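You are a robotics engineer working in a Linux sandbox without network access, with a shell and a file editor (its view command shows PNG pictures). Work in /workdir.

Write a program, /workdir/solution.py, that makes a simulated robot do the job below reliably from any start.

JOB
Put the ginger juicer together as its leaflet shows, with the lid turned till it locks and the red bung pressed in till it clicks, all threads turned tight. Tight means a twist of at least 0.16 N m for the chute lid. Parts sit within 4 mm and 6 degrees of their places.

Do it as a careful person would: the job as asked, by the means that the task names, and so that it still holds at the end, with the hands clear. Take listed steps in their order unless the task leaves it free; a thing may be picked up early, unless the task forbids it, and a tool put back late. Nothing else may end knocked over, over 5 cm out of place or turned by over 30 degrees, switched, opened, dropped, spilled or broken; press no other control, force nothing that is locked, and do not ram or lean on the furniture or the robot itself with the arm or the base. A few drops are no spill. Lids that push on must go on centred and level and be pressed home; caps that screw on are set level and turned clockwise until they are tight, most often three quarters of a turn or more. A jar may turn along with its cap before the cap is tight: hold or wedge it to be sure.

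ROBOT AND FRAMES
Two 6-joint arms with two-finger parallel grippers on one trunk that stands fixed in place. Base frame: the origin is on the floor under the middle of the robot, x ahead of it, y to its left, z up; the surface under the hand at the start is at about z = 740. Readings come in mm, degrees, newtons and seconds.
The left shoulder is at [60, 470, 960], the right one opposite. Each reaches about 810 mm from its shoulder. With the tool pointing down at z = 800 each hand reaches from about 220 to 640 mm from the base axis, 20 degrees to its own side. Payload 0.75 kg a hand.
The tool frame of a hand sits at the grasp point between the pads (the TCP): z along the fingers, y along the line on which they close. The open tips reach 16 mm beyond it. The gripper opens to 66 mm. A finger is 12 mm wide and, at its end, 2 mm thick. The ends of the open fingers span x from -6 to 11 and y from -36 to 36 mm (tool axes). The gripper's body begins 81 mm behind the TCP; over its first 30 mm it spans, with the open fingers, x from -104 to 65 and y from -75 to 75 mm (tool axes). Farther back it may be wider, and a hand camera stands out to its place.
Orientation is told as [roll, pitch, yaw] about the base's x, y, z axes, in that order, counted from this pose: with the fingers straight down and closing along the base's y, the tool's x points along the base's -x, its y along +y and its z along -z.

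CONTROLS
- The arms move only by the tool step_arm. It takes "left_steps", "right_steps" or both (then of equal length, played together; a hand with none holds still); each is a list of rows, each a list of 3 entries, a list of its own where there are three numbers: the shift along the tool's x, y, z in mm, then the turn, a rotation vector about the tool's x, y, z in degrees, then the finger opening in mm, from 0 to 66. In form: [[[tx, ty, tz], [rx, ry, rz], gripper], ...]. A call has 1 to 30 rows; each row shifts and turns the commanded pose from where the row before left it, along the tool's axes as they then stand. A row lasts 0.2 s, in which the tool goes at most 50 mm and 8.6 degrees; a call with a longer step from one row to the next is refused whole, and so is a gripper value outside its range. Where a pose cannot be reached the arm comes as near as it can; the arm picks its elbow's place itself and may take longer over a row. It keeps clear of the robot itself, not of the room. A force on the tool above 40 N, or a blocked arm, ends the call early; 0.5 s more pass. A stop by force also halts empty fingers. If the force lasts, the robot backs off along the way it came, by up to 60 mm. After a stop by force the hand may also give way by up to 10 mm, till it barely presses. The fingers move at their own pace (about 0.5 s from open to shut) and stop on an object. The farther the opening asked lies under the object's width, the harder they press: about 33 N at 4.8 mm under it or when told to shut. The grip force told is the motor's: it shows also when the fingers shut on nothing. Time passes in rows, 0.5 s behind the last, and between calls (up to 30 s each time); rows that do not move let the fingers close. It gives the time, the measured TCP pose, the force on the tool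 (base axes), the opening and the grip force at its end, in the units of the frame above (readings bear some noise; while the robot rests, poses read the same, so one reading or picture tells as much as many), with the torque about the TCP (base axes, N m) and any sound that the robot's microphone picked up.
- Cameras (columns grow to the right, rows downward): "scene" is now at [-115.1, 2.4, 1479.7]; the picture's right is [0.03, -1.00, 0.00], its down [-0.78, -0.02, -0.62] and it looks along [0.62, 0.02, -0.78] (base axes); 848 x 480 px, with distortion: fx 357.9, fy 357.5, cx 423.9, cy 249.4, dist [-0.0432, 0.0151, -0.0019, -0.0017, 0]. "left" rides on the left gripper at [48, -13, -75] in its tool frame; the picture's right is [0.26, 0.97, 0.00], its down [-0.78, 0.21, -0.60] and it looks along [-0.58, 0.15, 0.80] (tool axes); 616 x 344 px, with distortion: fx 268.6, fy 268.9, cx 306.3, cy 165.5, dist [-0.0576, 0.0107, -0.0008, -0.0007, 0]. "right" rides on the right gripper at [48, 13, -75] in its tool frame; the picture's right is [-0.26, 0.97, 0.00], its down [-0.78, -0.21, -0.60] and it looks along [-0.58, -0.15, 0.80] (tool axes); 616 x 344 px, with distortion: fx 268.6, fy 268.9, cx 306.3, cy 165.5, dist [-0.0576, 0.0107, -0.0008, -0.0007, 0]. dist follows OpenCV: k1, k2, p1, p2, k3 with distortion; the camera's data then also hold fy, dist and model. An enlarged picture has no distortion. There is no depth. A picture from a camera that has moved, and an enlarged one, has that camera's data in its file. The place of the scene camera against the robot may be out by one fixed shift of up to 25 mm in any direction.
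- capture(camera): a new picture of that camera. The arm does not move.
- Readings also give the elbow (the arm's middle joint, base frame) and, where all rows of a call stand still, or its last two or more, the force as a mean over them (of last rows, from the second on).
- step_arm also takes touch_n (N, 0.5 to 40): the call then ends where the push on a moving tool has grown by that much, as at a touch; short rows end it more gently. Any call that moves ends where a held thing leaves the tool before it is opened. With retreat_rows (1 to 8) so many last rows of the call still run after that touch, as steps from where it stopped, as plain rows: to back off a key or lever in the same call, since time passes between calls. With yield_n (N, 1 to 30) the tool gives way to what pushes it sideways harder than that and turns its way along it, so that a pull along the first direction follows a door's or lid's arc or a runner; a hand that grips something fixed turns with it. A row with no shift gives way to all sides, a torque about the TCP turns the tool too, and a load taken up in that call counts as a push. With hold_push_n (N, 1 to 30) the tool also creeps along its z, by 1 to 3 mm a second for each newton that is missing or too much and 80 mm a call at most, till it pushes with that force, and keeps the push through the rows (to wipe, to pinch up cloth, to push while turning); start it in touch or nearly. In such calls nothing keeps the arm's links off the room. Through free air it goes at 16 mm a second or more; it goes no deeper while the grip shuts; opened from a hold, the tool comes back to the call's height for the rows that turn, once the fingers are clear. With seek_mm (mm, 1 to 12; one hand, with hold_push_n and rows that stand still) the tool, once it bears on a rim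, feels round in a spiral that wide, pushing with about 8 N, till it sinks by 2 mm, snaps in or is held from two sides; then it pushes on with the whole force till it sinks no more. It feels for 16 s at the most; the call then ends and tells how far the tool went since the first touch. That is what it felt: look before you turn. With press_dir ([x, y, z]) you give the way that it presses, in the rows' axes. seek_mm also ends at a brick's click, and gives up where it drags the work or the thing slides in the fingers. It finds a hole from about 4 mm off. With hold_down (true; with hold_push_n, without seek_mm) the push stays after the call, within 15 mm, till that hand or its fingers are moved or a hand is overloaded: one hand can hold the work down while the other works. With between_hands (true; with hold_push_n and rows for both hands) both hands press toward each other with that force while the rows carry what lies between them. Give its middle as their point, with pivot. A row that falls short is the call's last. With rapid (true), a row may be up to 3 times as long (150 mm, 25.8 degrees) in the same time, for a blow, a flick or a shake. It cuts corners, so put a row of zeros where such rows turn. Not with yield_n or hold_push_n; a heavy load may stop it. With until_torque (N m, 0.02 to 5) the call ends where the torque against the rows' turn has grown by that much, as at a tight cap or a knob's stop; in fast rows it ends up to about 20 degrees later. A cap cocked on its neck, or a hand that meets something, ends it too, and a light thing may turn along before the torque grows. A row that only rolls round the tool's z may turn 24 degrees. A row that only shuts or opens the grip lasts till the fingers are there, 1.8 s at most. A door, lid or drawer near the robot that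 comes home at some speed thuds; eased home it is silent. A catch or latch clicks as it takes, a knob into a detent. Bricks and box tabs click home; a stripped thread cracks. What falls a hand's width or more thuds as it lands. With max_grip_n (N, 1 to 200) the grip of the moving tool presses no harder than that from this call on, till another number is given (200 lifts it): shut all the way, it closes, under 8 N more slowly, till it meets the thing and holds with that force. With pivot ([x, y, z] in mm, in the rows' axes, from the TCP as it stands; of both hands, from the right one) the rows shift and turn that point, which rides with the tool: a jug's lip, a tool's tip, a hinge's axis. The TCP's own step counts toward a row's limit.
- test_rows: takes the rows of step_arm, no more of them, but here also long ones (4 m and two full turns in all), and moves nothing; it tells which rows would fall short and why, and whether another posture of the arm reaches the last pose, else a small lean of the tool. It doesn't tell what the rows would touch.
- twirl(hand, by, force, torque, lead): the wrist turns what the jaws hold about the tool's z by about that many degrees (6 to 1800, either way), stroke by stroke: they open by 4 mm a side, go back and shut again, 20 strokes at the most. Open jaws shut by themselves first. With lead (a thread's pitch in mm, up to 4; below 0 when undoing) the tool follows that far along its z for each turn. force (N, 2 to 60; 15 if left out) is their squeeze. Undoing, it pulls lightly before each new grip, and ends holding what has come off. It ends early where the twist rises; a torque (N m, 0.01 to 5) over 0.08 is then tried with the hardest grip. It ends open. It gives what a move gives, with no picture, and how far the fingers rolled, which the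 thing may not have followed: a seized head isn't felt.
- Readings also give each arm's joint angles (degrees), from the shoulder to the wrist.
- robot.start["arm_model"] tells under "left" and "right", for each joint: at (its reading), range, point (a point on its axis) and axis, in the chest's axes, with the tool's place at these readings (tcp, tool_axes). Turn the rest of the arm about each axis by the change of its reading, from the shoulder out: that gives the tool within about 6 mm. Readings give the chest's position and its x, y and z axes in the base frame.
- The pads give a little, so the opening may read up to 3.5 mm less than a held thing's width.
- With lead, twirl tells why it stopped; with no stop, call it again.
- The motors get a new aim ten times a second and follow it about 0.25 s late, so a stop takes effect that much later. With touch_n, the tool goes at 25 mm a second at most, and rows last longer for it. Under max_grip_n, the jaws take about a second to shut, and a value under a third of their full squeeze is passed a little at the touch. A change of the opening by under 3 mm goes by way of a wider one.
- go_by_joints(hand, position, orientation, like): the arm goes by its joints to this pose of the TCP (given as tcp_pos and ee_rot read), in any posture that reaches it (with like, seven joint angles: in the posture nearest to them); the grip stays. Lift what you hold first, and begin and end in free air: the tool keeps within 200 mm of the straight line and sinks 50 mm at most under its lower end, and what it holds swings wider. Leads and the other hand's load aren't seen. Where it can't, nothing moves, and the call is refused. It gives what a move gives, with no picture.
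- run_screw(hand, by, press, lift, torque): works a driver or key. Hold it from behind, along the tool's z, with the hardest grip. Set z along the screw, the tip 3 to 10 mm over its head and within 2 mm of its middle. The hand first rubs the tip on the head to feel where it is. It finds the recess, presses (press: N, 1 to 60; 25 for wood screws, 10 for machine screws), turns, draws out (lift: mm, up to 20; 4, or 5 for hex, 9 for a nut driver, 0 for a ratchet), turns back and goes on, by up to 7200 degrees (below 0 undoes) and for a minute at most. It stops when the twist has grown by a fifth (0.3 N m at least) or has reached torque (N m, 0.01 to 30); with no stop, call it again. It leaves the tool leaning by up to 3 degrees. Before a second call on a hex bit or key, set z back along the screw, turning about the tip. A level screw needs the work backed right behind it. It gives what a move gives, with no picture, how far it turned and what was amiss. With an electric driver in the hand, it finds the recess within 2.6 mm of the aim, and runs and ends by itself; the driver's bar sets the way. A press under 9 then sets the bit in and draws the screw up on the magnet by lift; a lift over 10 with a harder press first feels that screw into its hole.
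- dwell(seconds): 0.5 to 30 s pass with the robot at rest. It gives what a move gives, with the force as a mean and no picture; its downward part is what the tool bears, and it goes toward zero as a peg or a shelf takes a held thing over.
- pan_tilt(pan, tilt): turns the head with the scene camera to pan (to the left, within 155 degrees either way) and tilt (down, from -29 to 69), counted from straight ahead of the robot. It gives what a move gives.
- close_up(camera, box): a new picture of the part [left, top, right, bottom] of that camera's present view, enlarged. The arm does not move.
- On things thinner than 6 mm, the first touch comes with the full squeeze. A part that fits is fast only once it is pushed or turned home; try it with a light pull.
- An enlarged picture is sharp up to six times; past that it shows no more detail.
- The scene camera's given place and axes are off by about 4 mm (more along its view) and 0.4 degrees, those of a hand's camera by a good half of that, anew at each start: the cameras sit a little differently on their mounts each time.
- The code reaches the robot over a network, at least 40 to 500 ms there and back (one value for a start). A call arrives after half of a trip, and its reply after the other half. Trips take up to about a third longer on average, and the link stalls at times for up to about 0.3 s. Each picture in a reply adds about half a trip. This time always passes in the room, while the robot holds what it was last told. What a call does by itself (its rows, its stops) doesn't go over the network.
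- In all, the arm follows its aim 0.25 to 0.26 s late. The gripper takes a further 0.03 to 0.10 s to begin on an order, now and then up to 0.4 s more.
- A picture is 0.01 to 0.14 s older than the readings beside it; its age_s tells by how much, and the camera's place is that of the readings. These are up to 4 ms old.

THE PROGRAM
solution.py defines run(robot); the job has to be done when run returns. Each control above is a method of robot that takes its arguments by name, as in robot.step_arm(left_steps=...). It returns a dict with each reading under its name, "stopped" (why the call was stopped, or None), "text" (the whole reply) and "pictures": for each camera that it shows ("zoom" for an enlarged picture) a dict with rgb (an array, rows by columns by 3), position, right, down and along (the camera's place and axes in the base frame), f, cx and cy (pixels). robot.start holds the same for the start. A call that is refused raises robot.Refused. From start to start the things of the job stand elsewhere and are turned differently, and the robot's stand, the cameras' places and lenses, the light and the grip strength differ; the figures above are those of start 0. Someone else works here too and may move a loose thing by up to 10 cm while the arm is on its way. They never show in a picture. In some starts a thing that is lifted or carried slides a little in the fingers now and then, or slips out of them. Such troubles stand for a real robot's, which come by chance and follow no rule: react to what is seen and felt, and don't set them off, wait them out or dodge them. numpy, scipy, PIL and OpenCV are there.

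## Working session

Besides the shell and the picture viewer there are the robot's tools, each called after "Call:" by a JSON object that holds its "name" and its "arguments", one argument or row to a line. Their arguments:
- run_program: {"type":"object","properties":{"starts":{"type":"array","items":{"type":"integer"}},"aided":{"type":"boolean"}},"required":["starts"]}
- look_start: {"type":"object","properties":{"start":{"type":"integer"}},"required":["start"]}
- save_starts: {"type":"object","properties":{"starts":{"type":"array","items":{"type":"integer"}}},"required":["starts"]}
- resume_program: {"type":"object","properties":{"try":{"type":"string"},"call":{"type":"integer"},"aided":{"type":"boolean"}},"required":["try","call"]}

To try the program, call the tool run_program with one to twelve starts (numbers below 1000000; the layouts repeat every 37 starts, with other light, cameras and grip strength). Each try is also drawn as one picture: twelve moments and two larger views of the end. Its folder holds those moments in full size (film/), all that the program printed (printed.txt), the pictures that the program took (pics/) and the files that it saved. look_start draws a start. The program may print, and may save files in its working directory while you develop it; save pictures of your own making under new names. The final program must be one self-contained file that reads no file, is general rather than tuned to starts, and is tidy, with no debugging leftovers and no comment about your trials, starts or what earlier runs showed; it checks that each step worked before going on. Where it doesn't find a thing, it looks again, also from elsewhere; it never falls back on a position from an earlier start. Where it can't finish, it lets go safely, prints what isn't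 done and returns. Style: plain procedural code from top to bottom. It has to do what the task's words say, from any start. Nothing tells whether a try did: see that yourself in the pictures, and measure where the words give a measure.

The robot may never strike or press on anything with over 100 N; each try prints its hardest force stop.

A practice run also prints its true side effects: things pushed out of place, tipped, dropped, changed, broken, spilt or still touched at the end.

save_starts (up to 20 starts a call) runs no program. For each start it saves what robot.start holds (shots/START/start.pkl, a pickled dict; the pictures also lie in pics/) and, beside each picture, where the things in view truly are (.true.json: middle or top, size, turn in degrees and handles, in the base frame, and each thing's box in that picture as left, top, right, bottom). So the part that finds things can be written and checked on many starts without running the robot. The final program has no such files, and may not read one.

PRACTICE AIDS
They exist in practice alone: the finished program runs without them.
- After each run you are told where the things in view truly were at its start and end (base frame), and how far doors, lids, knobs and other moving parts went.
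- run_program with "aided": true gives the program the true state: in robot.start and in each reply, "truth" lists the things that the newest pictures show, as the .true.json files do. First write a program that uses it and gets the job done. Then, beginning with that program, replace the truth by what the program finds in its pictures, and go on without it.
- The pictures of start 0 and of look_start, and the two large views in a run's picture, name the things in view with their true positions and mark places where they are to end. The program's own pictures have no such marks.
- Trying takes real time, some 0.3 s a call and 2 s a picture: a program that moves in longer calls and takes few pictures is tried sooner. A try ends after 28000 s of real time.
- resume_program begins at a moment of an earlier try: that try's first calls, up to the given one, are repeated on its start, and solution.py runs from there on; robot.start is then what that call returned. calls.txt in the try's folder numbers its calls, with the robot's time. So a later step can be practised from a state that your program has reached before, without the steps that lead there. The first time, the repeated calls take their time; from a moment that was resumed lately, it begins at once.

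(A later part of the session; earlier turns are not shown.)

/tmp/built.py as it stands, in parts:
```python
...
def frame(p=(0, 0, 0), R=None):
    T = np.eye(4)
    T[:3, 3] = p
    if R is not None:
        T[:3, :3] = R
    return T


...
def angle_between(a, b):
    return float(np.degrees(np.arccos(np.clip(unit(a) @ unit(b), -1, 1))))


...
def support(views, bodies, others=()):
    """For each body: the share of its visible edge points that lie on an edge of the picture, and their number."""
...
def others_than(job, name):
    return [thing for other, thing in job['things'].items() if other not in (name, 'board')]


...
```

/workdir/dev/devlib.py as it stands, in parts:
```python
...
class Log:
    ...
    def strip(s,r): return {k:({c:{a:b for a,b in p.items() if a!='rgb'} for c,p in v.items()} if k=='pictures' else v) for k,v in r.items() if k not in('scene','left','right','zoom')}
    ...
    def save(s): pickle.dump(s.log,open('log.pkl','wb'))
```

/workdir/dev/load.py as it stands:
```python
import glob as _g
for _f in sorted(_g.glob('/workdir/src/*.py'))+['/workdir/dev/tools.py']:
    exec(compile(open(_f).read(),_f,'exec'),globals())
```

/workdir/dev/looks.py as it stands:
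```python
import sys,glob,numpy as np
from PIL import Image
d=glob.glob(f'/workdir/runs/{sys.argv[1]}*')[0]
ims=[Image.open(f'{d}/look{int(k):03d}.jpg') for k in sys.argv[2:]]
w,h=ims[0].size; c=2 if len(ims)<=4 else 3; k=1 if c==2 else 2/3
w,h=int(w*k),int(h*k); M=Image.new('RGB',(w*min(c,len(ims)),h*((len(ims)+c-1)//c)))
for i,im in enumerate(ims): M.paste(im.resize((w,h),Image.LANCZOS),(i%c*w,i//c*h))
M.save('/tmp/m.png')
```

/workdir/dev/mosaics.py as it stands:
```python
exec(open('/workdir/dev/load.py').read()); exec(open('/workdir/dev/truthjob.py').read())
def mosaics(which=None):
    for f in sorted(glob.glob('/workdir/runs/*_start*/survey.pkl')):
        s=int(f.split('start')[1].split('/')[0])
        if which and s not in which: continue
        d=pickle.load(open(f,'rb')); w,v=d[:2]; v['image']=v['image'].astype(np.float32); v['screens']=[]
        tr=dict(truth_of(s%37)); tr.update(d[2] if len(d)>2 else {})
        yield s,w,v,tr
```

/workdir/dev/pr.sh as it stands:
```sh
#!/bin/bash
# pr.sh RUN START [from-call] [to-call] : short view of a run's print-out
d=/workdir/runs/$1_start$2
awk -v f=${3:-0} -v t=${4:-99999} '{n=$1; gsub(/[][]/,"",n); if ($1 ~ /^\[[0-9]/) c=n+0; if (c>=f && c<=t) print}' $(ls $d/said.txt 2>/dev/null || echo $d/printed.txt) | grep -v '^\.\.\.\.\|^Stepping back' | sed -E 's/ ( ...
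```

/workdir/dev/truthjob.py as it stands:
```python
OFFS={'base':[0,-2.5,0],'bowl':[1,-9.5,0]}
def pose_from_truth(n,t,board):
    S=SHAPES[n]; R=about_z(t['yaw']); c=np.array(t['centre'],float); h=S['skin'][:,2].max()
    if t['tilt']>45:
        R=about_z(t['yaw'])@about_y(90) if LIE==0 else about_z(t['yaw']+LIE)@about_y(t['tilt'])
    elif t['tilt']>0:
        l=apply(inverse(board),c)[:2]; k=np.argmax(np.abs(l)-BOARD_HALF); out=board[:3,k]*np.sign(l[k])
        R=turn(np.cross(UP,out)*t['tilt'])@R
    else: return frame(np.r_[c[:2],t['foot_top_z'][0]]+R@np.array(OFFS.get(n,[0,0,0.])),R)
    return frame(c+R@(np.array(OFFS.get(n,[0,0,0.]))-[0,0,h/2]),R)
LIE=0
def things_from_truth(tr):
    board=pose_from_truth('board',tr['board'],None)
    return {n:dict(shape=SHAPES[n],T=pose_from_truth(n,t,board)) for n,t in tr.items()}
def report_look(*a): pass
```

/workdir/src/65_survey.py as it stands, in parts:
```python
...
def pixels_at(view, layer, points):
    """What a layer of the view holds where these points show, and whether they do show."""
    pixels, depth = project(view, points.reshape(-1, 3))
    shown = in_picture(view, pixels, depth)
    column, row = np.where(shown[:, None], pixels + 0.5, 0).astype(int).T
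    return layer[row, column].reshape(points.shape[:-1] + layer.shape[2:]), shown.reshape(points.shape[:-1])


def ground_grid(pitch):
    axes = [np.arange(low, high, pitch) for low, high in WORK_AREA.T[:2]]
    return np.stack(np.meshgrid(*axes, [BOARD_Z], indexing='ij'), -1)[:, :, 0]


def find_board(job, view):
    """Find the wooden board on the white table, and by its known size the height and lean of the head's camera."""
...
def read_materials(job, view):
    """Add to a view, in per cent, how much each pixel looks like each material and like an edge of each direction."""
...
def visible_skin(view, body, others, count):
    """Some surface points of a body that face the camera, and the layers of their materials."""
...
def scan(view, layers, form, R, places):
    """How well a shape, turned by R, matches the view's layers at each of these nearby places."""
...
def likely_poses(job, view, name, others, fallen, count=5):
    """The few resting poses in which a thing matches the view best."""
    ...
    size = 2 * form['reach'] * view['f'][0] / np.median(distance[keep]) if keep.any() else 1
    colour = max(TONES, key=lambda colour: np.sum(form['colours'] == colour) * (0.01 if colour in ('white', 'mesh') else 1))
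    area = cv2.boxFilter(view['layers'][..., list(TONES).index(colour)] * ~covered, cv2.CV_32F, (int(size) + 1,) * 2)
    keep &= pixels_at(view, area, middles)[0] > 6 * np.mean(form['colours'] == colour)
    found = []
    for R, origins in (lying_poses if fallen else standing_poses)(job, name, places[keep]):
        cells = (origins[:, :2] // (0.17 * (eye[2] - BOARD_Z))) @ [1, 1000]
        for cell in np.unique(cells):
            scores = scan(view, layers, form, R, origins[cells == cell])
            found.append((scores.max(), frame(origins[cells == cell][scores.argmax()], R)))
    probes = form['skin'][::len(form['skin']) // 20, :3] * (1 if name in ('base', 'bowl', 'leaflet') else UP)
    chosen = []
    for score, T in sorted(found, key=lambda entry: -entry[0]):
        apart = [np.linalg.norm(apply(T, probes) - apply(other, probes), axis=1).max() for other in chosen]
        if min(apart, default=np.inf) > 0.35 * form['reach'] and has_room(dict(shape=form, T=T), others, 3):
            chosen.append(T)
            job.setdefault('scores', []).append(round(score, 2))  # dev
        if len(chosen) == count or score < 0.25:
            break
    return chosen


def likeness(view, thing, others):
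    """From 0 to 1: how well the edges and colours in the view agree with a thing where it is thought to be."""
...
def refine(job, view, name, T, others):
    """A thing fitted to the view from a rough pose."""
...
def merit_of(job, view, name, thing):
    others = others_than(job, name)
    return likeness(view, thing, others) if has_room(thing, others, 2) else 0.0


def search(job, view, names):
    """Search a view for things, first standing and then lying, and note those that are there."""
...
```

View /tmp/m.png

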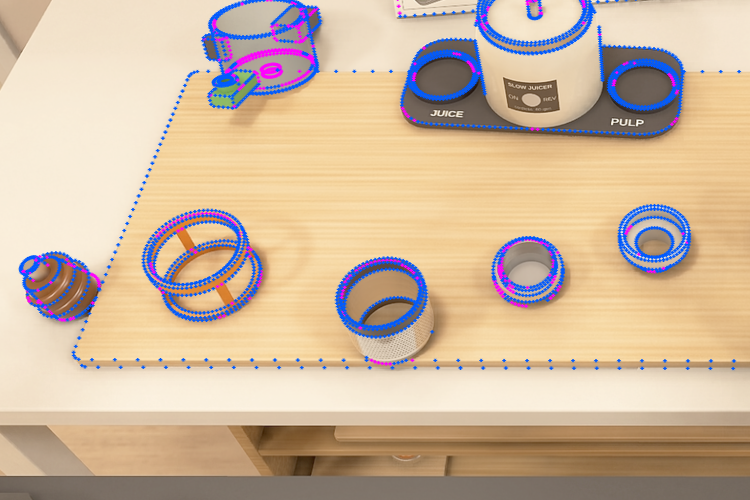

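```bash
cd /workdir; export OMP_NUM_THREADS=1 OPENBLAS_NUM_THREADS=1; cat > /tmp/t.py <<'E'
exec(open('/workdir/dev/mosaics.py').read())
for s,w,v,tr in mosaics([42]):
    job=dict(scene=w,things={},mounted=[],lifted=set()); find_board(job,v); read_materials(job,v)
    job['things'].update({n:dict(shape=SHAPES[n],T=T) for n,T in pickle.load(open('/tmp/things42.pkl','rb')).items() if n not in('sieve','hopper')})
    name='sieve'; others=others_than(job,name); job['scores']=[]
    for T,sc in zip(likely_poses(job,v,name,others,False,8),job['scores']):
        th=refine(job,v,name,T,others)
        print(sc,T[:3,3].round(),round(angle_between(T[:3,2],UP)),th['T'][:3,3].round(),np.round([merit_of(job,v,name,th),likeness(v,th,others)],2),support([v],[th],others))
    th=refine(job,v,name,frame([398,115,752]),others); print(th['T'][:3,3],likeness(v,th,others),support([v],[th],others))
    P=ground_grid(3.5).reshape(-1,3); P=P[np.linalg.norm(P-th['T'][:3,3],axis=1)<12]; print(np.sort(scan(v,v['layers'],SHAPES[name],np.eye(3),P))[::-1][:5])
    pts,mat=visible_skin(v,th,others,500); print(pixels_at(v, v['layers'], pts)[0][np.arange(len(pts)), mat].mean())
E
python /tmp/t.py
```

```text
0.59 [432.   8. 752.] 0 [433.   9. 752.] [0.44 0.44] [(0.491761728828396, 189)]
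0.33 [404. 128. 752.] 0 [399. 125. 752.] [0.32 0.32] [(0.38037780480938455, 188)]
0.32 [376. 114. 752.] 0 [373. 111. 752.] [0.24 0.24] [(0.3679764332338928, 188)]
0.29 [382. 509. 740.] 0 [387. 510. 740.] [0.2 0.2] [(0.4474620594368695, 152)]
0.28 [670. 369. 747.] 18 [665. 367. 751.] [0.2 0.2] [(0.2029966646169494, 205)]
0.26 [376. 128. 752.] 0 [374. 124. 752.] [0.2 0.2] [(0.30569063162517823, 188)]
0.25 [ 326. -104.  752.] 0 [ 329. -104.  752.] [0.19 0.19] [(0.4126238274861389, 133)]
[398.33 115.49 752.  ] 0.8144957074819299 [(0.9083993617331215, 189)]
[0.53 0.53 0.52 0.51 0.48]
41.63496932515337
```

```bash
cd /workdir; export OMP_NUM_THREADS=1 OPENBLAS_NUM_THREADS=1
python - <<'E'
p='/workdir/src/65_survey.py'; s=open(p).read()
old="""            scores = scan(view, layers, form, R, origins[cells == cell])
            found.append((scores.max(), frame(origins[cells == cell][scores.argmax()], R)))
"""
new="""            near = origins[cells == cell]
            scores = scan(view, layers, form, R, near)
            for _ in range(3):
                found.append((scores.max(), frame(near[scores.argmax()], R)))
                scores[np.linalg.norm(near - near[scores.argmax()], axis=1) < form['reach']] = 0
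"""
assert old in s; s=s.replace(old,new)
old="""    for score, T in sorted(found, key=lambda entry: -entry[0]):
        apart"""
new="""    for score, T in sorted(found, key=lambda entry: -entry[0]):
        if len(chosen) == count or score < 0.24:
            break
        apart"""
assert old in s; s=s.replace(old,new)
old="""        if len(chosen) == count or score < 0.25:
            break
"""
assert old in s; s=s.replace(old,"")
open(p,'w').write(s)
E
python /tmp/t.py; python dev/test_survey.py 22 42 54
```

```text
0.59 [432.   8. 752.] 0 [433.   9. 752.] [0.44 0.44] [(0.491761728828396, 189)]
0.56 [396. 117. 752.] 0 [398. 116. 752.] [0.81 0.81] [(0.9083993617331215, 189)]
0.33 [404. 128. 752.] 0 [399. 125. 752.] [0.32 0.32] [(0.38037780480938455, 188)]
0.32 [376. 114. 752.] 0 [373. 111. 752.] [0.24 0.24] [(0.3679764332338928, 188)]
0.29 [382. 509. 740.] 0 [387. 510. 740.] [0.2 0.2] [(0.4474620594368695, 152)]
0.28 [670. 369. 747.] 18 [665. 367. 751.] [0.2 0.2] [(0.2029966646169494, 205)]
0.27 [718. 218. 740.] 0 [718. 217. 740.] [0.27 0.27] [(0.3321828216637125, 112)]
0.27 [680. 369. 740.] 0 [681. 372. 740.] [0.   0.22] [(0.2212401583295033, 191)]
[398.33 115.49 752.  ] 0.8144957074819299 [(0.9083993617331215, 189)]
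[0.53 0.53 0.52 0.51 0.48]
41.63496932515337
22 cam 9.7 board [  7. -12.] 0.4s all 33s  base 0.90/0.78 14s; bowl 0.76/0.36 6s; hopp 0.54/0.40 MISSING 6s;
42 cam 12.0 board [  8. -14.] 0.4s all 30s  base 0.88/0.74 12s; bowl 0.62/0.36 6s;
54 cam -1.8 board [ 9. 10.] 0.3s all 26s  base 0.86/0.68 8s; bowl 0.73/0.35 6s; stra 0.67/0.48 5s;
```

```bash
cd /workdir; bash dev/pr.sh 037 6 | grep -n 'TROUBLE\|PLAN\|STEP' | tail -30
```

```text
184:[244] STEP move_part ['cage'] 87
185:[244] PLAN cage right (37.4, 45, 4.7, 1) tilt 30 cost 1.4 
209:[276] STEP move_part ['strainer'] 92
210:[276] PLAN strainer right (-32, 50.5, 3.3, 1) tilt 30 cost 1.6 
230:[301] STEP move_part ['auger'] 96
231:[301] PLAN auger right (0, 49, 16.0, 1) tilt 44 cost 3.7 
249:[324] STEP move_part ['lid'] 101
250:[324] PLAN lid right (0, 40, 48.6, 1) tilt 37 cost 0.4 
271:[351] STEP turn_lid [] 107
289:[384] STEP move_part ['hopper'] 110
290:[384] PLAN hopper right (0, 27, 59.0, 1) tilt 37 cost 0.5 
311:[414] STEP move_part ['pusher'] 117
312:[414] PLAN pusher right (0, 65, 24.0, 1) tilt 44 cost 0.9 
323:[430] TROUBLE the pusher is not in the hand ['5.70 times; it has an f, cx and cy of its own']
326:[440] STEP move_part ['pusher'] 123
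329:[443] TROUBLE no hand can take the pusher to its place ['taken']
333:[452] STEP move_part ['pusher'] 143
336:[454] TROUBLE no hand can take the pusher to its place ['taken']
340:[463] STEP move_part ['pusher'] 163
343:[465] TROUBLE no hand can take the pusher to its place ['taken']
347:[474] STEP move_part ['pusher'] 182
350:[476] TROUBLE no hand can take the pusher to its place ['taken']
354:[485] STEP move_part ['pusher'] 202
357:[487] TROUBLE no hand can take the pusher to its place ['taken']
361:[496] STEP move_part ['pusher'] 220
364:[498] TROUBLE no hand can take the pusher to its place ['taken']
368:[507] STEP move_part ['pusher'] 239
371:[509] TROUBLE no hand can take the pusher to its place ['taken']
375:[518] STEP move_part ['pusher'] 257
378:[520] TROUBLE no hand can take the pusher to its place ['taken']
```

```bash
cd /workdir; bash dev/pr.sh 037 6 414 443; python dev/looks.py 037_start6 420 424 426 429 430
```

```text
[414] look r strai=0.47/23 cage=0.49/80 all=0.83/2075 shift [0. -0.2 -0.4 -0. 0.1 -0.] hopper: e [0.3 0.1 0.6] tilt 0.1/0 foot 941.0
[414] refit hopper [(145, 0.88, ([571.5, -39.1, 941.8]), 0.1), (116, 0.88, ([571.5, -39.1, 941.8]), 0.0)]
[414] seated? hopper [-0.38 -0.38 0.74] 0.051386697540496566
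[414] STEP move_part ['pusher'] 117
[414] PLAN pusher right (0, 65, 24.0, 1) tilt 44 cost 0.9 
[418] look r all=0.82/917 shift [0.3 0.6 -0.1 0. 0. 0.] pusher: e [-0.8 -0.1 0.3] tilt 81.8/82 foot 725.0
[418] refit pusher [(117, 0.84, ([345.5, -390.7, 754.8]), 81.8), (-23, 0.41, ([344.7, -470.2, 759.7]), 97.7)]
[419] look r all=0.88/581 shift [0.1 -0. -0.2 -0. 0. 0.] pusher: e [-0.5 -0.2 0.4] tilt 81.7/82 foot 725.0
[421] look r all=0.88/557 shift [0.2 -0.1 -0. 0. 0.1 0.] pusher: e [-0.5 -0.2 0.2] tilt 81.8/82 foot 725.0
[422] nudge [0.56 -0.07 1.]
[423] take miss [-0.05 -0.19 0.43]
[424] width 23.2
[426] look r pushe=0.58/72 all=0.83/160 shift [-0.2 -0.7 1.2 -0.6 -0.1 -0.1] pusher: e [-1.7 -11.1 2.6] tilt 70.3/82 foot 743.0
[430] look r pulp =0.65/75 cage=0.63/37 pushe=0.46/188 all=0.83/1261 shift [0.1 -0.4 -0. 0. 0. -0.1] pusher: e [3.5 -3.1 13.7] tilt 4.8/12 foot 974.0
[430] hold -4.180157771911129 19.7 (0.45903819100866233, 188)
[430] TROUBLE the pusher is not in the hand ['5.70 times; it has an f, cx and cy of its own']
[440] juicer [0.82]
[440] SURVEY missing ['pusher'] fix [-3.27 -8.78] 
[440] STEP move_part ['pusher'] 123
[443] look r all=0.88/698 shift [-1.3 0.1 -0. -0.1 -0.3 0.2] 
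[443] SURVEY missing [] fix [-3.27 -8.78] 
[443] TROUBLE no hand can take the pusher to its place ['taken']Traceback (most recent call last):
  File "/workdir/dev/looks.py", line 4, in <module>
    ims=[Image.open(f'{d}/look{int(k):03d}.jpg') for k in sys.argv[2:]]
         ~~~~~~~~~~^^^^^^^^^^^^^^^^^^^^^^^^^^^^^
    fp = builtins.open(filename, "rb")
FileNotFoundError: [Errno 2] No such file or directory: '/workdir/runs/037_start6/look420.jpg'
```

```bash
cd /workdir; python dev/looks.py 037_start6 421 426 429 430; cat dev/looks.py
```

```text
import sys,glob,numpy as np
from PIL import Image
d=glob.glob(f'/workdir/runs/{sys.argv[1]}*')[0]
ims=[Image.open(f'{d}/look{int(k):03d}.jpg') for k in sys.argv[2:]]
w,h=ims[0].size; c=2 if len(ims)<=4 else 3; k=1 if c==2 else 2/3
w,h=int(w*k),int(h*k); M=Image.new('RGB',(w*min(c,len(ims)),h*((len(ims)+c-1)//c)))
for i,im in enumerate(ims): M.paste(im.resize((w,h),Image.LANCZOS),(i%c*w,i//c*h))
M.save('/tmp/m.png')
```

View /tmp/m.png

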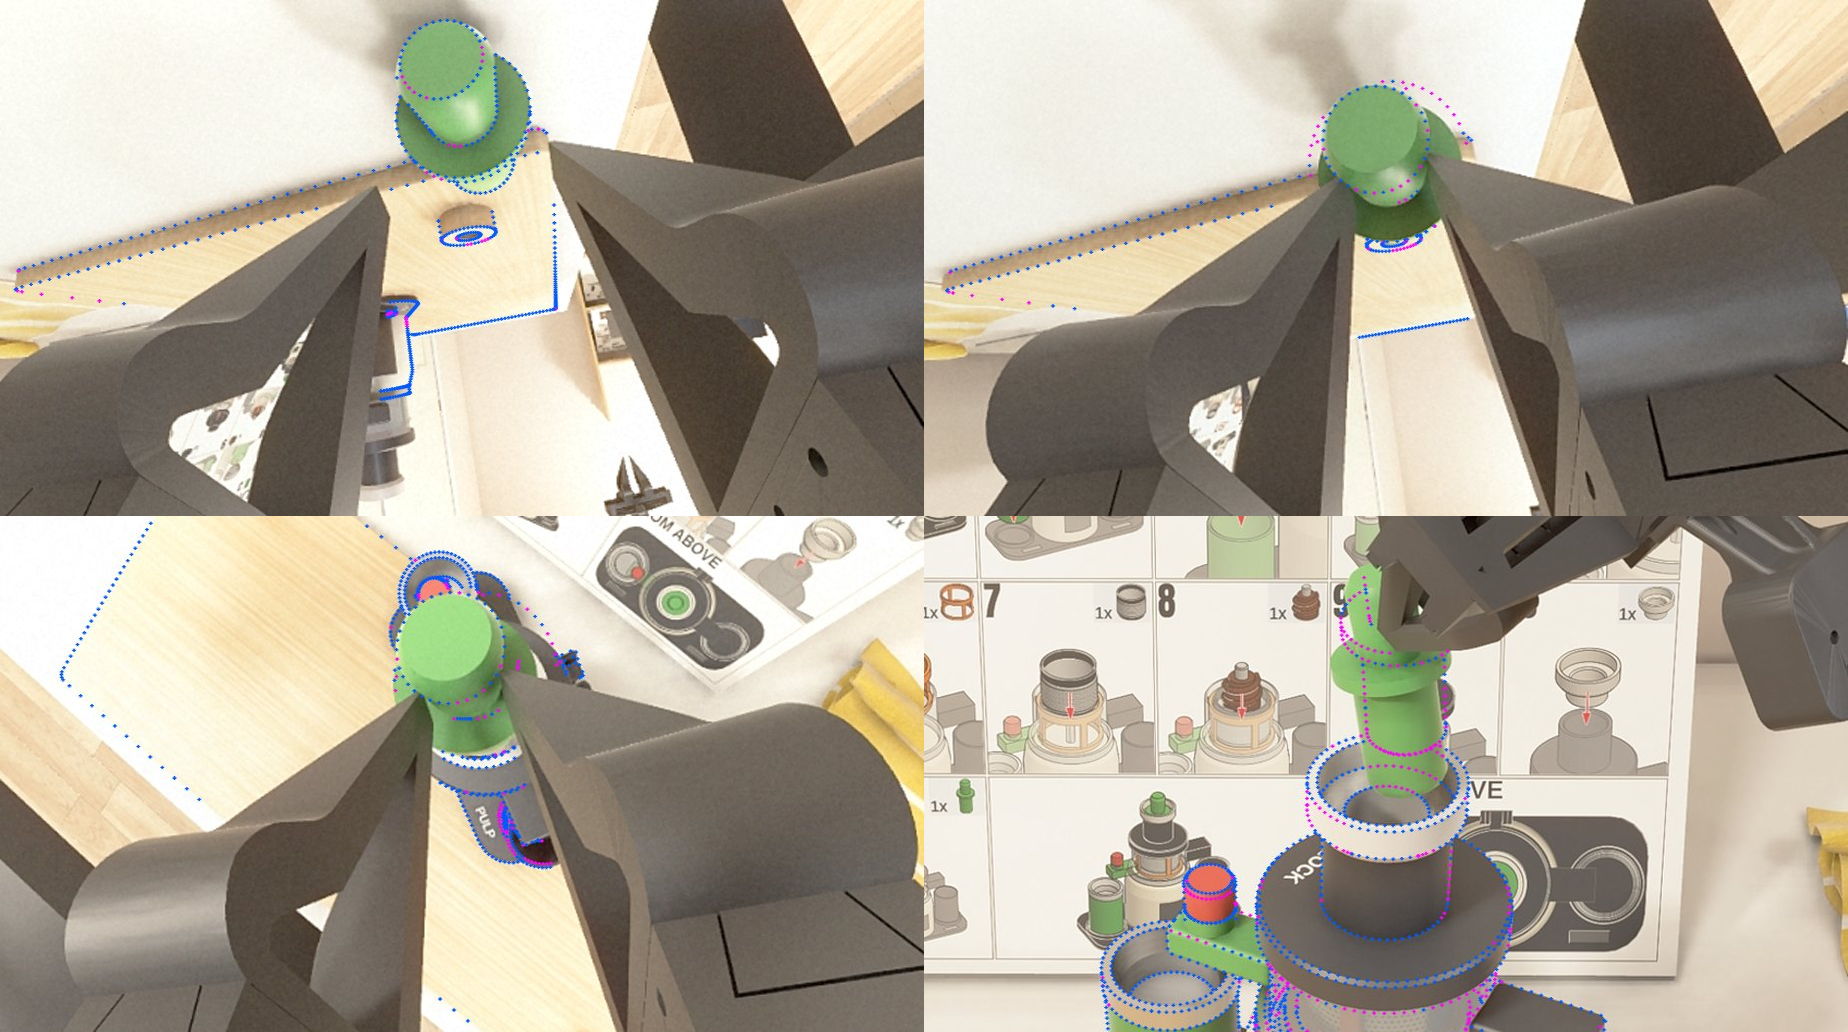

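```bash
cd /workdir; cat > dev/held_stats.py <<'E'
import glob,re,sys,numpy as np,collections
S=collections.defaultdict(list)
for d in sorted(glob.glob(f'/workdir/runs/{sys.argv[1]}_start*')):
    held=None;name=None;first=False
    import os
    f=d+'/said.txt' if os.path.exists(d+'/said.txt') else d+'/printed.txt'
    for l in open(f):
        m=re.match(r'\[(\d+)\] PLAN (.*?) (left|right)',l)
        if m: name=m[2]
        if '] width' in l: held=name; first=True
        if 'seat miss' in l or 'TROUBLE' in l or 'STEP' in l: held=None
        if held and '] look' in l:
            a=re.search(re.escape(held[:5])+r'=([\d.]+)/(\d+)',l); e=re.search(re.escape(held)+r': e \[([^\]]*)\] tilt ([\d.]+)/([\d.]+)',l)
            if e:
                err=np.array(e[1].split(),float); sh=float(a[1]) if a else 0; n=int(a[2]) if a else 0
                S[held].append((sh,n,np.linalg.norm(err),float(e[2])-float(e[3])))
                if sh<0.7 or np.linalg.norm(err)>4 or abs(float(e[2])-float(e[3]))>4: print(d[-7:],l[:6],held,sh,n,err,e[2],e[3],'first' if first else '')
            first=False
for k,v in S.items():
    v=np.array(v); print(k,len(v),'share',np.percentile(v[:,0],[2,10,50]).round(2),'n',np.percentile(v[:,1],[2,50]),'err',np.percentile(v[:,2],[50,90]).round(1))
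E
python dev/held_stats.py 037
```

```text
_start1 [226]  cage 0.93 228 [-4.3 -0.1  1. ] 12.1 12 first
_start1 [318]  auger 0.89 107 [-1.5 -1.1  4. ] 2.6 0 first
_start1 [337]  auger 0.69 307 [-0.3  1.3  0.2] 0.8 1 
_start1 [340]  auger 0.66 307 [0.1 0.3 0.9] 0.5 0 
start11 [186]  cage 0.62 488 [0.7 0.7 3.6] 0.3 0 
start12 [132]  bowl 0.6 773 [ 0.3  0.2 -0.8] 0.2 1 
start12 [135]  bowl 0.63 770 [-0.7 -0.  -0.3] 0.7 2 
start12 [145]  bowl 0.69 229 [ 0.4  0.2 -1.6] 0.5 1 
start12 [300]  auger 0.68 218 [-0.5  1.   2.5] 0.9 0 
start12 [303]  auger 0.65 221 [-0.9  0.7  1.5] 0.5 0 
start14 [185]  bowl 0.69 958 [ 1.2 -0.2 -0.9] 1.9 2 
start15 [261]  auger 0.67 259 [1.1 0.5 0.5] 1.9 1 
start15 [264]  auger 0.65 265 [0.5 0.6 0.8] 0.1 2 
start27 [217]  bowl 0.65 637 [-0.3  0.8  0.8] 0.8 0 
start27 [222]  bowl 0.64 612 [-0.2  1.2 -0.4] 0.5 1 
start28 [164]  bowl 0.67 276 [ 0.4 -0.2 -1.9] 12.6 12 first
start28 [185]  bowl 0.59 427 [-0.7 -0.1 -0.5] 0.3 0 first
start28 [188]  bowl 0.58 621 [-0.   0.2 -0.6] 0.4 0 
start28 [192]  bowl 0.57 621 [ 0.5 -0.3 -0.3] 0.2 0 
start28 [197]  bowl 0.56 416 [ 0.5  0.2 -0.6] 0.3 0 
start28 [199]  bowl 0.43 378 [ 0.5  0.5 -0.5] 0.5 0 
start28 [345]  auger 0.63 279 [1.1 1.  0.5] 2.3 1 
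start28 [348]  auger 0.63 277 [0.9 0.9 1.1] 0.7 1 
start28 [353]  auger 0.69 122 [0.3 1.6 2.3] 4.4 3 
start28 [412]  auger 0.61 218 [0.5 0.6 0.7] 0.2 0 
start28 [415]  auger 0.69 213 [0.4 0.2 1.6] 0.3 0 
start28 [553]  pusher 0.66 143 [-1.1 -0.1 -2.8] 0.2 1 
start30 [118]  bowl 0.69 346 [0.4 0.1 0. ] 1.1 0 first
start30 [122]  bowl 0.65 772 [ 0.3 -0.1 -0.9] 0.4 1 
start30 [125]  bowl 0.68 766 [-0.2  0.7 -0.2] 0.2 1 
start30 [128]  bowl 0.68 348 [ 0.7  0.  -0.4] 0.8 0 
start30 [233]  auger 0.59 311 [-0.3  0.8 -0.7] 0.2 1 
start30 [236]  auger 0.57 312 [ 0.1  1.  -1.4] 0.4 1 
start32 [135]  bowl 0.67 290 [-0.1 -1.  -0.3] 1.0 0 
start32 [137]  bowl 0.62 289 [-0.2 -0.6 -0.4] 0.2 1 
start32 [140]  bowl 0.68 268 [-0.6 -0.8 -0.1] 0.9 0 
start32 [155]  bowl 0.69 281 [-0.5  0.2  0.3] 1.0 2 first
start32 [158]  bowl 0.68 748 [ 0.5  0.  -0.9] 0.8 1 
start32 [162]  bowl 0.68 733 [ 0.3 -0.4 -0.4] 0.5 1 
start32 [167]  bowl 0.62 281 [ 0.9 -0.5 -1.1] 0.5 1 
start32 [170]  bowl 0.6 261 [ 0.1 -0.4 -0. ] 0.9 1 
start32 [302]  auger 0.67 248 [0.5 0.3 1.4] 0.6 1 
_start4 [132]  bowl 0.66 337 [ 1.7 -0.1 -0.1] 0.4 1 first
_start4 [135]  bowl 0.65 834 [ 1.  -0.6 -0.1] 0.8 1 
_start4 [138]  bowl 0.65 833 [ 0.1  0.2 -0.8] 0.4 1 
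_start4 [143]  bowl 0.65 340 [ 0.8 -0.3 -0.7] 0.8 0 
_start4 [145]  bowl 0.66 337 [ 0.5  0.2 -0.5] 0.1 1 
_start4 [262]  strainer 0.6 263 [ 1.6 -0.8  2.2] 0.3 1 
_start4 [282]  auger 0.66 251 [1.4 0.2 0.4] 1.2 2 
_start4 [402]  pusher 1.0 74 [-2.9  2.1  1.9] 81.5 82 first
_start6 [125]  bowl 0.63 305 [ 1.3  1.  -1.1] 0.9 2 first
_start6 [127]  bowl 0.6 307 [0.  0.8 0.1] 0.3 1 
_start6 [129]  bowl 0.58 311 [ 0.8  0.5 -1. ] 1.0 1 
_start6 [132]  bowl 0.67 300 [ 1.   0.7 -0.3] 0.2 0 
_start6 [150]  bowl 0.68 982 [ 0.1 -0.3 -0.9] 0.5 1 
_start6 [153]  bowl 0.65 977 [0.8 0.6 1.5] 0.2 0 
_start6 [426]  pusher 0.58 72 [ -1.7 -11.1   2.6] 70.3 82 first
_start6 [430]  pusher 0.46 188 [ 3.5 -3.1 13.7] 4.8 12 
juice cup 76 share [0.85 0.92 0.98] n [ 51. 162.] err [0.9 1.6]
pulp cup 48 share [0.82 0.85 0.92] n [ 99.  178.5] err [0.9 1.4]
sieve 60 share [0.82 0.84 0.96] n [ 94.34 149.  ] err [1.  1.6]
bowl 67 share [0.56 0.6  0.69] n [242.52 341.  ] err [1.1 2. ]
bung 64 share [0.79 0.81 0.85] n [61. 69.] err [1.1 1.6]
cage 59 share [0.83 0.85 0.91] n [190. 228.] err [1. 2.]
strainer 56 share [0.78 0.82 0.87] n [138.1 182. ] err [1.2 2. ]
auger 65 share [0.6  0.65 0.78] n [107. 162.] err [1.5 2.1]
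lid 44 share [0.8  0.82 0.88] n [268.72 332.5 ] err [1.  1.8]
hopper 55 share [0.85 0.87 0.92] n [233. 245.] err [1.  1.7]
pusher 64 share [0.6  0.8  0.91] n [68. 88.] err [1.2 2.3]
```

```bash
cd /workdir; python - <<'E'
import glob,re,collections,numpy as np
W=collections.defaultdict(list)
for f in sorted(glob.glob('/workdir/runs/037_start*/said.txt')):
    for l in open(f):
        m=re.match(r'\[(\d+)\] PLAN (.*?) (left|right) \((.*?)\)',l)
        if m: key=(m[2],m[4].lstrip('-'))
        m=re.match(r'\[\d+\] width (.*)',l)
        if m: W[key].append(float(m[1]))
        if ' hold ' in l or 'TROUBLE' in l and 'no hand' not in l: print(f[-16:-9],l.strip()[:150])
for k,v in W.items(): print(k,sorted(v))
E
grep -h 'hold\|TROUBLE' runs/03[0-5]_start*/printed.txt | cut -c1-120 | head -30
```

```text
[400] look r board=0.99/75 pushe=0.92/134 holde=0.98/83 all=0.96/292 shift [ 0.1 -0.9  0.  -0.  -0.1  0. ]  pusher: e [ 
[402] look r board=0.95/59 pushe=0.92/126 holde=0.96/83 all=0.94/268 shift [-0.  -0.1  0.1  0.  -0.   0. ]  pusher: e [ 
[407] look r board=0.97/60 pushe=0.98/82 holde=0.98/83 all=0.97/143 shift [ 0.2 -0.1  0.7  0.1 -0.  -0. ]  pusher: e [ 0
[411] TROUBLE a straight move is out of reach ['5.96 times; it has an f, cx and cy of its own']
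[15] TROUBLE the juice cup is not where it was ['taken']
[181] look r board=1.00/17 lid=0.80/213 bung=0.63/79 hoppe=0.97/26 holde=0.79/51 all=0.79/386 shift [-0.2  0.4  0.1  0. 
[182] look r board=1.00/17 lid=0.77/213 bung=0.69/94 hoppe=0.84/26 holde=0.71/51 all=0.76/401 shift [-0. -0. -0. -0. -0.
[184] look r lid=0.75/147 bung=0.78/94 holde=0.72/51 all=0.76/307 shift [ 0.3 -0.1  0.3  0.1  0.  -0. ]  bung: e [-0.8 -
[188] look r lid=0.79/186 bung=0.84/69 holde=0.77/41 all=0.80/240 shift [ 0.3 -0.  -0.2  0.1  0.   0. ]  bung: e [-0.1 -
[250] look l board=1.00/59 base=0.76/678 bowl=0.72/599 lid=0.84/109 strai=0.91/315 pushe=0.91/174 cage=0.84/365 sieve=0.
[253] look l board=1.00/43 base=0.73/647 bowl=0.75/507 lid=0.65/20 strai=0.91/274 pushe=0.89/175 cage=0.85/353 sieve=0.7
[257] look l board=1.00/29 base=0.79/227 bowl=0.79/202 pushe=0.84/155 cage=0.95/237 hoppe=0.94/119 holde=0.99/83 all=0.8
[263] look l board=1.00/30 base=0.70/709 bowl=0.76/521 lid=0.60/19 pulp =0.84/130 strai=0.93/286 pushe=0.90/214 cage=0.8
[358] look l board=0.93/33 lid=0.91/246 pushe=0.93/45 bung=0.83/49 sieve=0.91/70 hoppe=1.00/24 holde=0.92/74 all=0.91/57
[368] look l board=0.91/33 lid=0.92/245 pushe=0.93/53 bung=0.44/49 sieve=0.95/62 hoppe=1.00/24 holde=0.89/72 all=0.88/57
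[407] look l board=0.98/90 base=0.81/301 bowl=0.85/188 lid=0.84/399 pulp =0.83/109 strai=0.60/26 cage=0.64/86 auger=0.48
[411] look l board=0.99/82 base=0.86/303 bowl=0.87/191 lid=0.86/377 pulp =0.74/115 strai=0.47/27 pushe=0.96/23 cage=0.61
[415] look l board=1.00/64 base=0.81/112 bowl=0.99/79 lid=0.77/88 pulp =0.84/123 strai=0.55/22 pushe=0.97/34 auger=0.35/
[420] look l board=1.00/60 base=0.79/105 bowl=0.98/78 lid=0.69/98 pulp =0.87/124 strai=0.48/21 pushe=0.97/37 auger=0.29/
[424] look l board=0.98/91 base=0.83/349 bowl=0.87/211 lid=0.78/377 pulp =0.79/133 strai=0.48/21 pushe=0.65/39 cage=0.59
[441] look l board=1.00/101 base=0.76/132 bowl=0.98/84 lid=0.78/55 pulp =0.83/111 pushe=0.94/80 bung=0.82/98 sieve=0.95/
[443] look l board=0.94/73 base=0.71/95 bowl=0.98/71 lid=0.73/49 pulp =0.89/81 pushe=0.95/79 bung=0.79/98 sieve=0.96/123
[447] look l board=1.00/111 base=0.86/351 bowl=0.86/203 lid=0.79/314 pulp =0.80/130 pushe=0.90/194 cage=0.61/86 bung=0.8
[41] look l board=0.95/44 base=0.77/913 bowl=0.84/583 strai=0.68/278 pushe=0.92/179 sieve=0.83/145 juice=0.68/122 holde=
[43] look l board=1.00/31 pulp =0.97/72 pushe=0.84/152 bung=0.84/68 sieve=0.93/93 juice=0.84/103 holde=0.88/41 all=0.89/
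[44] look l board=0.97/31 pulp =0.92/72 pushe=0.87/152 bung=0.86/68 sieve=0.90/92 juice=0.81/115 holde=0.86/41 all=0.88/
[57] look r pulp =1.00/25 bung=0.83/61 sieve=0.95/138 juice=0.84/74 holde=0.72/16 all=0.91/265 shift [ 0.3  0.1 -0.7 -0.
[62] hold -1.1631443930145622 0.0 (0.3162415233823215, 59)
[62] TROUBLE the juice cup is not in the hand ['taken']
[76] look l board=0.95/33 base=0.86/360 lid=0.75/183 pulp =0.79/155 pushe=0.92/40 sieve=1.00/61 holde=0.96/39 juice=1.00
```

```bash
cd /workdir; python - <<'E'
import glob,re,collections,numpy as np
W=collections.defaultdict(list)
for f in sorted(glob.glob('/workdir/runs/03[0-7]_start*/*.txt')):
    if 'calls' in f: continue
    for l in open(f):
        m=re.match(r'\[(\d+)\] PLAN (.*?) (left|right) \((.*?)\)',l)
        if m: key=(m[2],m[4].lstrip('-'))
        m=re.match(r'\[\d+\] width (.*)',l)
        if m: W[key].append(float(m[1]))
        if re.match(r'\[\d+\] (hold |TROUBLE)',l) and 'no hand' not in l: print(f.split('/')[3],l.strip()[:110])
for k,v in W.items(): print(k,len(v),np.percentile(v,[0,10,50,90,100]).round(1))
E
```

```text
031_start2 [411] TROUBLE a straight move is out of reach ['5.96 times; it has an f, cx and cy of its own']
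032_start0 [15] TROUBLE the juice cup is not where it was ['taken']
032_start10 [62] hold -1.1631443930145622 0.0 (0.3162415233823215, 59)
032_start10 [62] TROUBLE the juice cup is not in the hand ['taken']
032_start22 [122] TROUBLE the bowl is not where it was ['taken']
032_start3 [269] TROUBLE the hand cannot bring the auger to its place []
032_start3 [294] TROUBLE the hand cannot bring the auger to its place []
032_start3 [319] TROUBLE the hand cannot bring the auger to its place []
032_start3 [343] TROUBLE the hand cannot bring the auger to its place []
032_start3 [370] TROUBLE the hand cannot bring the auger to its place []
032_start3 [581] TROUBLE the lid does not get tight ['5.43 times; it has an f, cx and cy of its own']
032_start30 [270] hold -5.253616724283073 0.0 (0.4429515432009748, 207)
032_start30 [270] TROUBLE the auger is not in the hand ['5.97 times; it has an f, cx and cy of its own']
032_start30 [292] TROUBLE the auger is nowhere to be seen ['taken']
032_start30 [312] TROUBLE the auger is nowhere to be seen ['taken']
032_start30 [332] TROUBLE the auger is nowhere to be seen ['taken']
032_start30 [352] TROUBLE the auger is nowhere to be seen ['taken']
032_start30 [372] TROUBLE the auger is nowhere to be seen ['taken']
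032_start30 [392] TROUBLE the auger is nowhere to be seen ['taken']
032_start30 [412] TROUBLE the auger is nowhere to be seen ['taken']
032_start30 [432] TROUBLE the auger is nowhere to be seen ['taken']
034_start13 [24] TROUBLE the base has not followed the hand ['5.61 times; it has an f, cx and cy of its own']
034_start13 [68] TROUBLE the base has not followed the hand ['5.54 times; it has an f, cx and cy of its own']
034_start13 [81] TROUBLE the base is not where it was ['taken']
034_start13 [105] TROUBLE the juice cup is not where it was ['taken']
034_start22 [31] TROUBLE the base has not followed the hand ['5.87 times; it has an f, cx and cy of its own']
034_start22 [94] TROUBLE the base has not followed the hand ['5.75 times; it has an f, cx and cy of its own']
034_start22 [148] TROUBLE the juice cup does not go down []
034_start22 [268] TROUBLE the bung is nowhere to be seen ['taken']
034_start22 [294] TROUBLE the bung is nowhere to be seen ['taken']
034_start22 [320] TROUBLE the bung is nowhere to be seen ['taken']
034_start22 [346] TROUBLE the bung is nowhere to be seen ['taken']
034_start22 [372] TROUBLE the bung is nowhere to be seen ['taken']
034_start22 [398] TROUBLE the bung is nowhere to be seen ['taken']
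034_start22 [424] TROUBLE the bung is nowhere to be seen ['taken']
034_start22 [450] TROUBLE the bung is nowhere to be seen ['taken']
034_start22 [476] TROUBLE the bung is nowhere to be seen ['taken']
037_start1 [252] TROUBLE the strainer is not where it was ['taken']
037_start1 [271] TROUBLE a move was stopped: stopped in row 8 (right hand): the held thing left the tool; the commanded p
037_start1 [273] hold -0.7875272759030594 0.0 (0.2445984142083328, 150)
037_start1 [318] hold 13.028964932158928 0.0 (0.8936657377423162, 107)
037_start1 [318] TROUBLE the auger is not in the hand ['taken']
037_start11 [102] TROUBLE a move was stopped: stopped in row 8 (left hand): the force on the tool passed its limit at 40 N
037_start12 [153] TROUBLE the bung is not where it was ['taken']
037_start14 [97] TROUBLE the bowl is not where it was ['taken']
037_start14 [125] TROUBLE the bowl is nowhere to be seen ['taken']
037_start14 [151] TROUBLE the bowl is nowhere to be seen ['taken']
037_start14 [202] TROUBLE the bung is not where it was ['taken']
037_start27 [48] TROUBLE the juice cup is not between the fingers []
037_start28 [319] TROUBLE the auger is not where it was ['taken']
037_start28 [362] TROUBLE the hand cannot bring the auger to its place ['stops so far: 1, the hardest at 40 N', 'stopped i
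037_start28 [378] TROUBLE a pose is out of reach ['5.30 times; it has an f, cx and cy of its own']
037_start6 [430] hold -4.180157771911129 19.7 (0.45903819100866233, 188)
037_start6 [430] TROUBLE the pusher is not in the hand ['5.70 times; it has an f, cx and cy of its own']
('hopper', '0, 27, 59.0, 1') 17 [55.8 56.6 57.2 57.8 57.8]
('pusher', '0, 65, 24.0, 1') 24 [10.9 14.6 22.9 23.2 23.2]
('juice cup', '0, 58, 56.8, 1') 27 [ 9.9 54.1 55.4 55.9 56. ]
('juice cup', '26.9, 67, 3.0, 1') 7 [0.  0.  6.4 8.  8.5]
('pulp cup', '0, 58, 56.8, 1') 19 [54.1 54.8 55.7 56.1 56.2]
('sieve', '0, 20.5, 58.2, 1') 24 [55.4 55.4 56.4 57.2 57.4]
('bowl', '42.7, 54.5, 3.7, 1') 24 [2.7 2.7 3.  3.8 4.6]
('bung', '0, 17, 20.8, 1') 28 [19.  19.1 19.3 19.7 20. ]
('cage', '37.4, 45, 4.7, 1') 19 [2.6 3.4 3.9 4.6 5.2]
('strainer', '32, 50.5, 3.3, 1') 19 [1.5 2.  3.1 3.6 4.1]
('auger', '0, 49, 16.0, 1') 21 [14.3 14.4 14.6 15.  15.1]
('lid', '0, 40, 48.6, 1') 18 [46.6 46.7 47.5 48.  48.1]
('juice cup', '0, 24, 56.8, -1') 2 [54.6 54.7 55.2 55.8 55.9]
('sieve', '27, 20.5, 4.2, 1') 2 [6.2 6.2 6.4 6.5 6.5]
('pulp cup', '26.9, 67, 3.0, 1') 1 [3.8 3.8 3.8 3.8 3.8]
('pusher', '0, 24, 28.4, -1') 1 [28. 28. 28. 28. 28.]
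```

```bash
cd /workdir; bash dev/pr.sh 037 9 | head -30; ls runs/037_start9/state*| head; cat dev/plan_all.py; python - <<'E'
import pickle
d=pickle.load(open('/workdir/shots/9/start.pkl','rb'))
print([ (j['range']) for j in d['arm_model']['right']['joints']] if 'joints' in d['arm_model']['right'] else d['arm_model']['right'])
E
```

```text
[8] SURVEY missing [] fix [-12.48 -0.08] 
[8] STEP fetch ['juice cup'] 25
[8] FETCH juice cup inf inf [(inf, 50), (inf, 80), (inf, 110)]
[8] STEP move_part ['juice cup'] 63
[8] TROUBLE no hand can take the juice cup to its place ['2.91 times; it has an f, cx and cy of its own']
[14] juicer [0.86]
[14] SURVEY missing [] fix [-12.48 -0.08] 
[14] STEP move_part ['juice cup'] 72
[14] TROUBLE no hand can take the juice cup to its place ['2.91 times; it has an f, cx and cy of its own']
[20] juicer [0.86]
[20] SURVEY missing [] fix [-12.48 -0.08] 
[20] STEP move_part ['juice cup'] 84
[20] TROUBLE no hand can take the juice cup to its place ['2.91 times; it has an f, cx and cy of its own']
[26] juicer [0.86]
[26] SURVEY missing [] fix [-12.48 -0.08] 
[26] STEP move_part ['juice cup'] 94
[26] TROUBLE no hand can take the juice cup to its place ['2.91 times; it has an f, cx and cy of its own']
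[32] juicer [0.87]
[32] SURVEY missing [] fix [-12.48 -0.08] 
[32] STEP move_part ['juice cup'] 105
[32] TROUBLE no hand can take the juice cup to its place ['2.91 times; it has an f, cx and cy of its own']
[38] juicer [0.87]
[38] SURVEY missing [] fix [-12.48 -0.08] 
[38] STEP move_part ['juice cup'] 114
[38] TROUBLE no hand can take the juice cup to its place ['2.91 times; it has an f, cx and cy of its own']
[44] juicer [0.86]
[44] SURVEY missing [] fix [-12.48 -0.08] 
[44] STEP move_part ['juice cup'] 124
[44] TROUBLE no hand can take the juice cup to its place ['2.91 times; it has an f, cx and cy of its own']
[50] juicer [0.86]
runs/037_start9/state008.pkl
runs/037_start9/state014.pkl
runs/037_start9/state020.pkl
runs/037_start9/state026.pkl
runs/037_start9/state032.pkl
runs/037_start9/state038.pkl
runs/037_start9/state044.pkl
runs/037_start9/state050.pkl
runs/037_start9/state056.pkl
exec(open('/workdir/dev/load.py').read()); exec(open('/workdir/dev/truthjob.py').read())
import sys
for s in map(int,sys.argv[1:]):
    st=pickle.load(open(f'/workdir/shots/{s}/start.pkl','rb')); tr=truth_of(s)
    job=dict(things=things_from_truth(tr),mounted=[],relayed=[],arms={h:new_arm(st,h) for h in HANDS})
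    f=f'/tmp/things{s}.pkl'
    if os.path.exists(f): job['things']={n:dict(shape=SHAPES[n],T=T) for n,T in pickle.load(open(f,'rb')).items()}
    job['things'].setdefault('leaflet',dict(shape=SHAPES['leaflet'],T=frame([max(job['things']['board']['T'][0,3]+240,680),job['things']['board']['T'][1,3]+30,740])))
    for h,a in job['arms'].items(): a['q']=rest_for(a)
    out=[]; t=time.time()
    for n in PARTS:
        if n in job['things']:
          for k in range(4):
            try: m=plan_move(job,n)
            except Trouble: out.append(n[:4]+':FAIL'); break
            g=m['grasp']; tilt=np.degrees(np.arctan2(g[2,0],-g[2,2]))
            out.append(f"{n[:4]}:{m['arm']['hand'][0]}{tilt:.0f}{'p' if m['grip'][0] else ''}{'' if m['spot'] is None else '>' if m['spot'][2,2]>.9 else '>>'}={m['cost']:.1f}")
            if m['spot'] is None: break
            job['things'][n]['T']=m['spot']; job['relayed'].append(n)
        job['things'][n]=dict(shape=SHAPES[n],T=seat_of(job,n)); job['mounted'].append(n)
    out=[o for o in out if 'FAIL' in o or float(o.split('=')[1])>4.4 or '>>' in o]
    print(s,job['things']['base']['T'][:2,3].round(),round(tr['base']['yaw']),' '.join(out),round(time.time()-t),flush=True)
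{'at': [51.42, 13.46, 0.0, 77.63, 0.0, 89.87, 51.17], 'range': [[-175.0, 175.0], [-104.0, 70.0], [0.0, 0.0], [2.0, 178.0], [-175.0, 175.0], [-105.0, 126.0], [-175.0, 175.0]], 'point': [[60.0, -470.0, -48.1], [60.0, -470.0, 0.0], [60.0, -470.0, 0.0], [139.7, -370.1, 277.9], [264.4, -213.8, 274.1], [326.7, -135.7, 272.2], [325.6, -137.0, 167.5]], 'axis': [[0.0, 0.0, 1.0], [-0.7817, 0.6236, 0.0], [0.0, 0.0, 0.0], [-0.7817, 0.6236, 0.0], [0.6235, 0.7816, -0.019], [-0.7817, 0.6236, 0.0], [-0.0105, -0.0131, -0.9999]], 'slides': [False, False, False, False, False, False, False], 'tcp': [324.7, -138.3, 72.5], 'tool_axes': [[-0.9999, -0.0035, 0.0097], [-0.0036, 0.9999, -0.013], [-0.0097, -0.0131, -0.9999]]}
```

```bash
cd /workdir; ls runs/037_start9/survey*; python -c "
from PIL import Image
import glob
a=Image.open(sorted(glob.glob('/workdir/runs/037_start9/survey*.jpg'))[0]); b=Image.open('/tmp/s22.png').convert('RGB')
M=Image.new('RGB',(1200,1000)); M.paste(a.crop((250,0,1450,500)),(0,0)); M.paste(b.crop((300,0,1500,500)),(0,500)); M.save('/tmp/m.png')"
```

```text
runs/037_start9/survey008.jpg
runs/037_start9/survey014.jpg
runs/037_start9/survey020.jpg
runs/037_start9/survey026.jpg
runs/037_start9/survey032.jpg
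runs/037_start9/survey038.jpg
runs/037_start9/survey044.jpg
runs/037_start9/survey050.jpg
runs/037_start9/survey056.jpg
runs/037_start9/survey062.jpg
```

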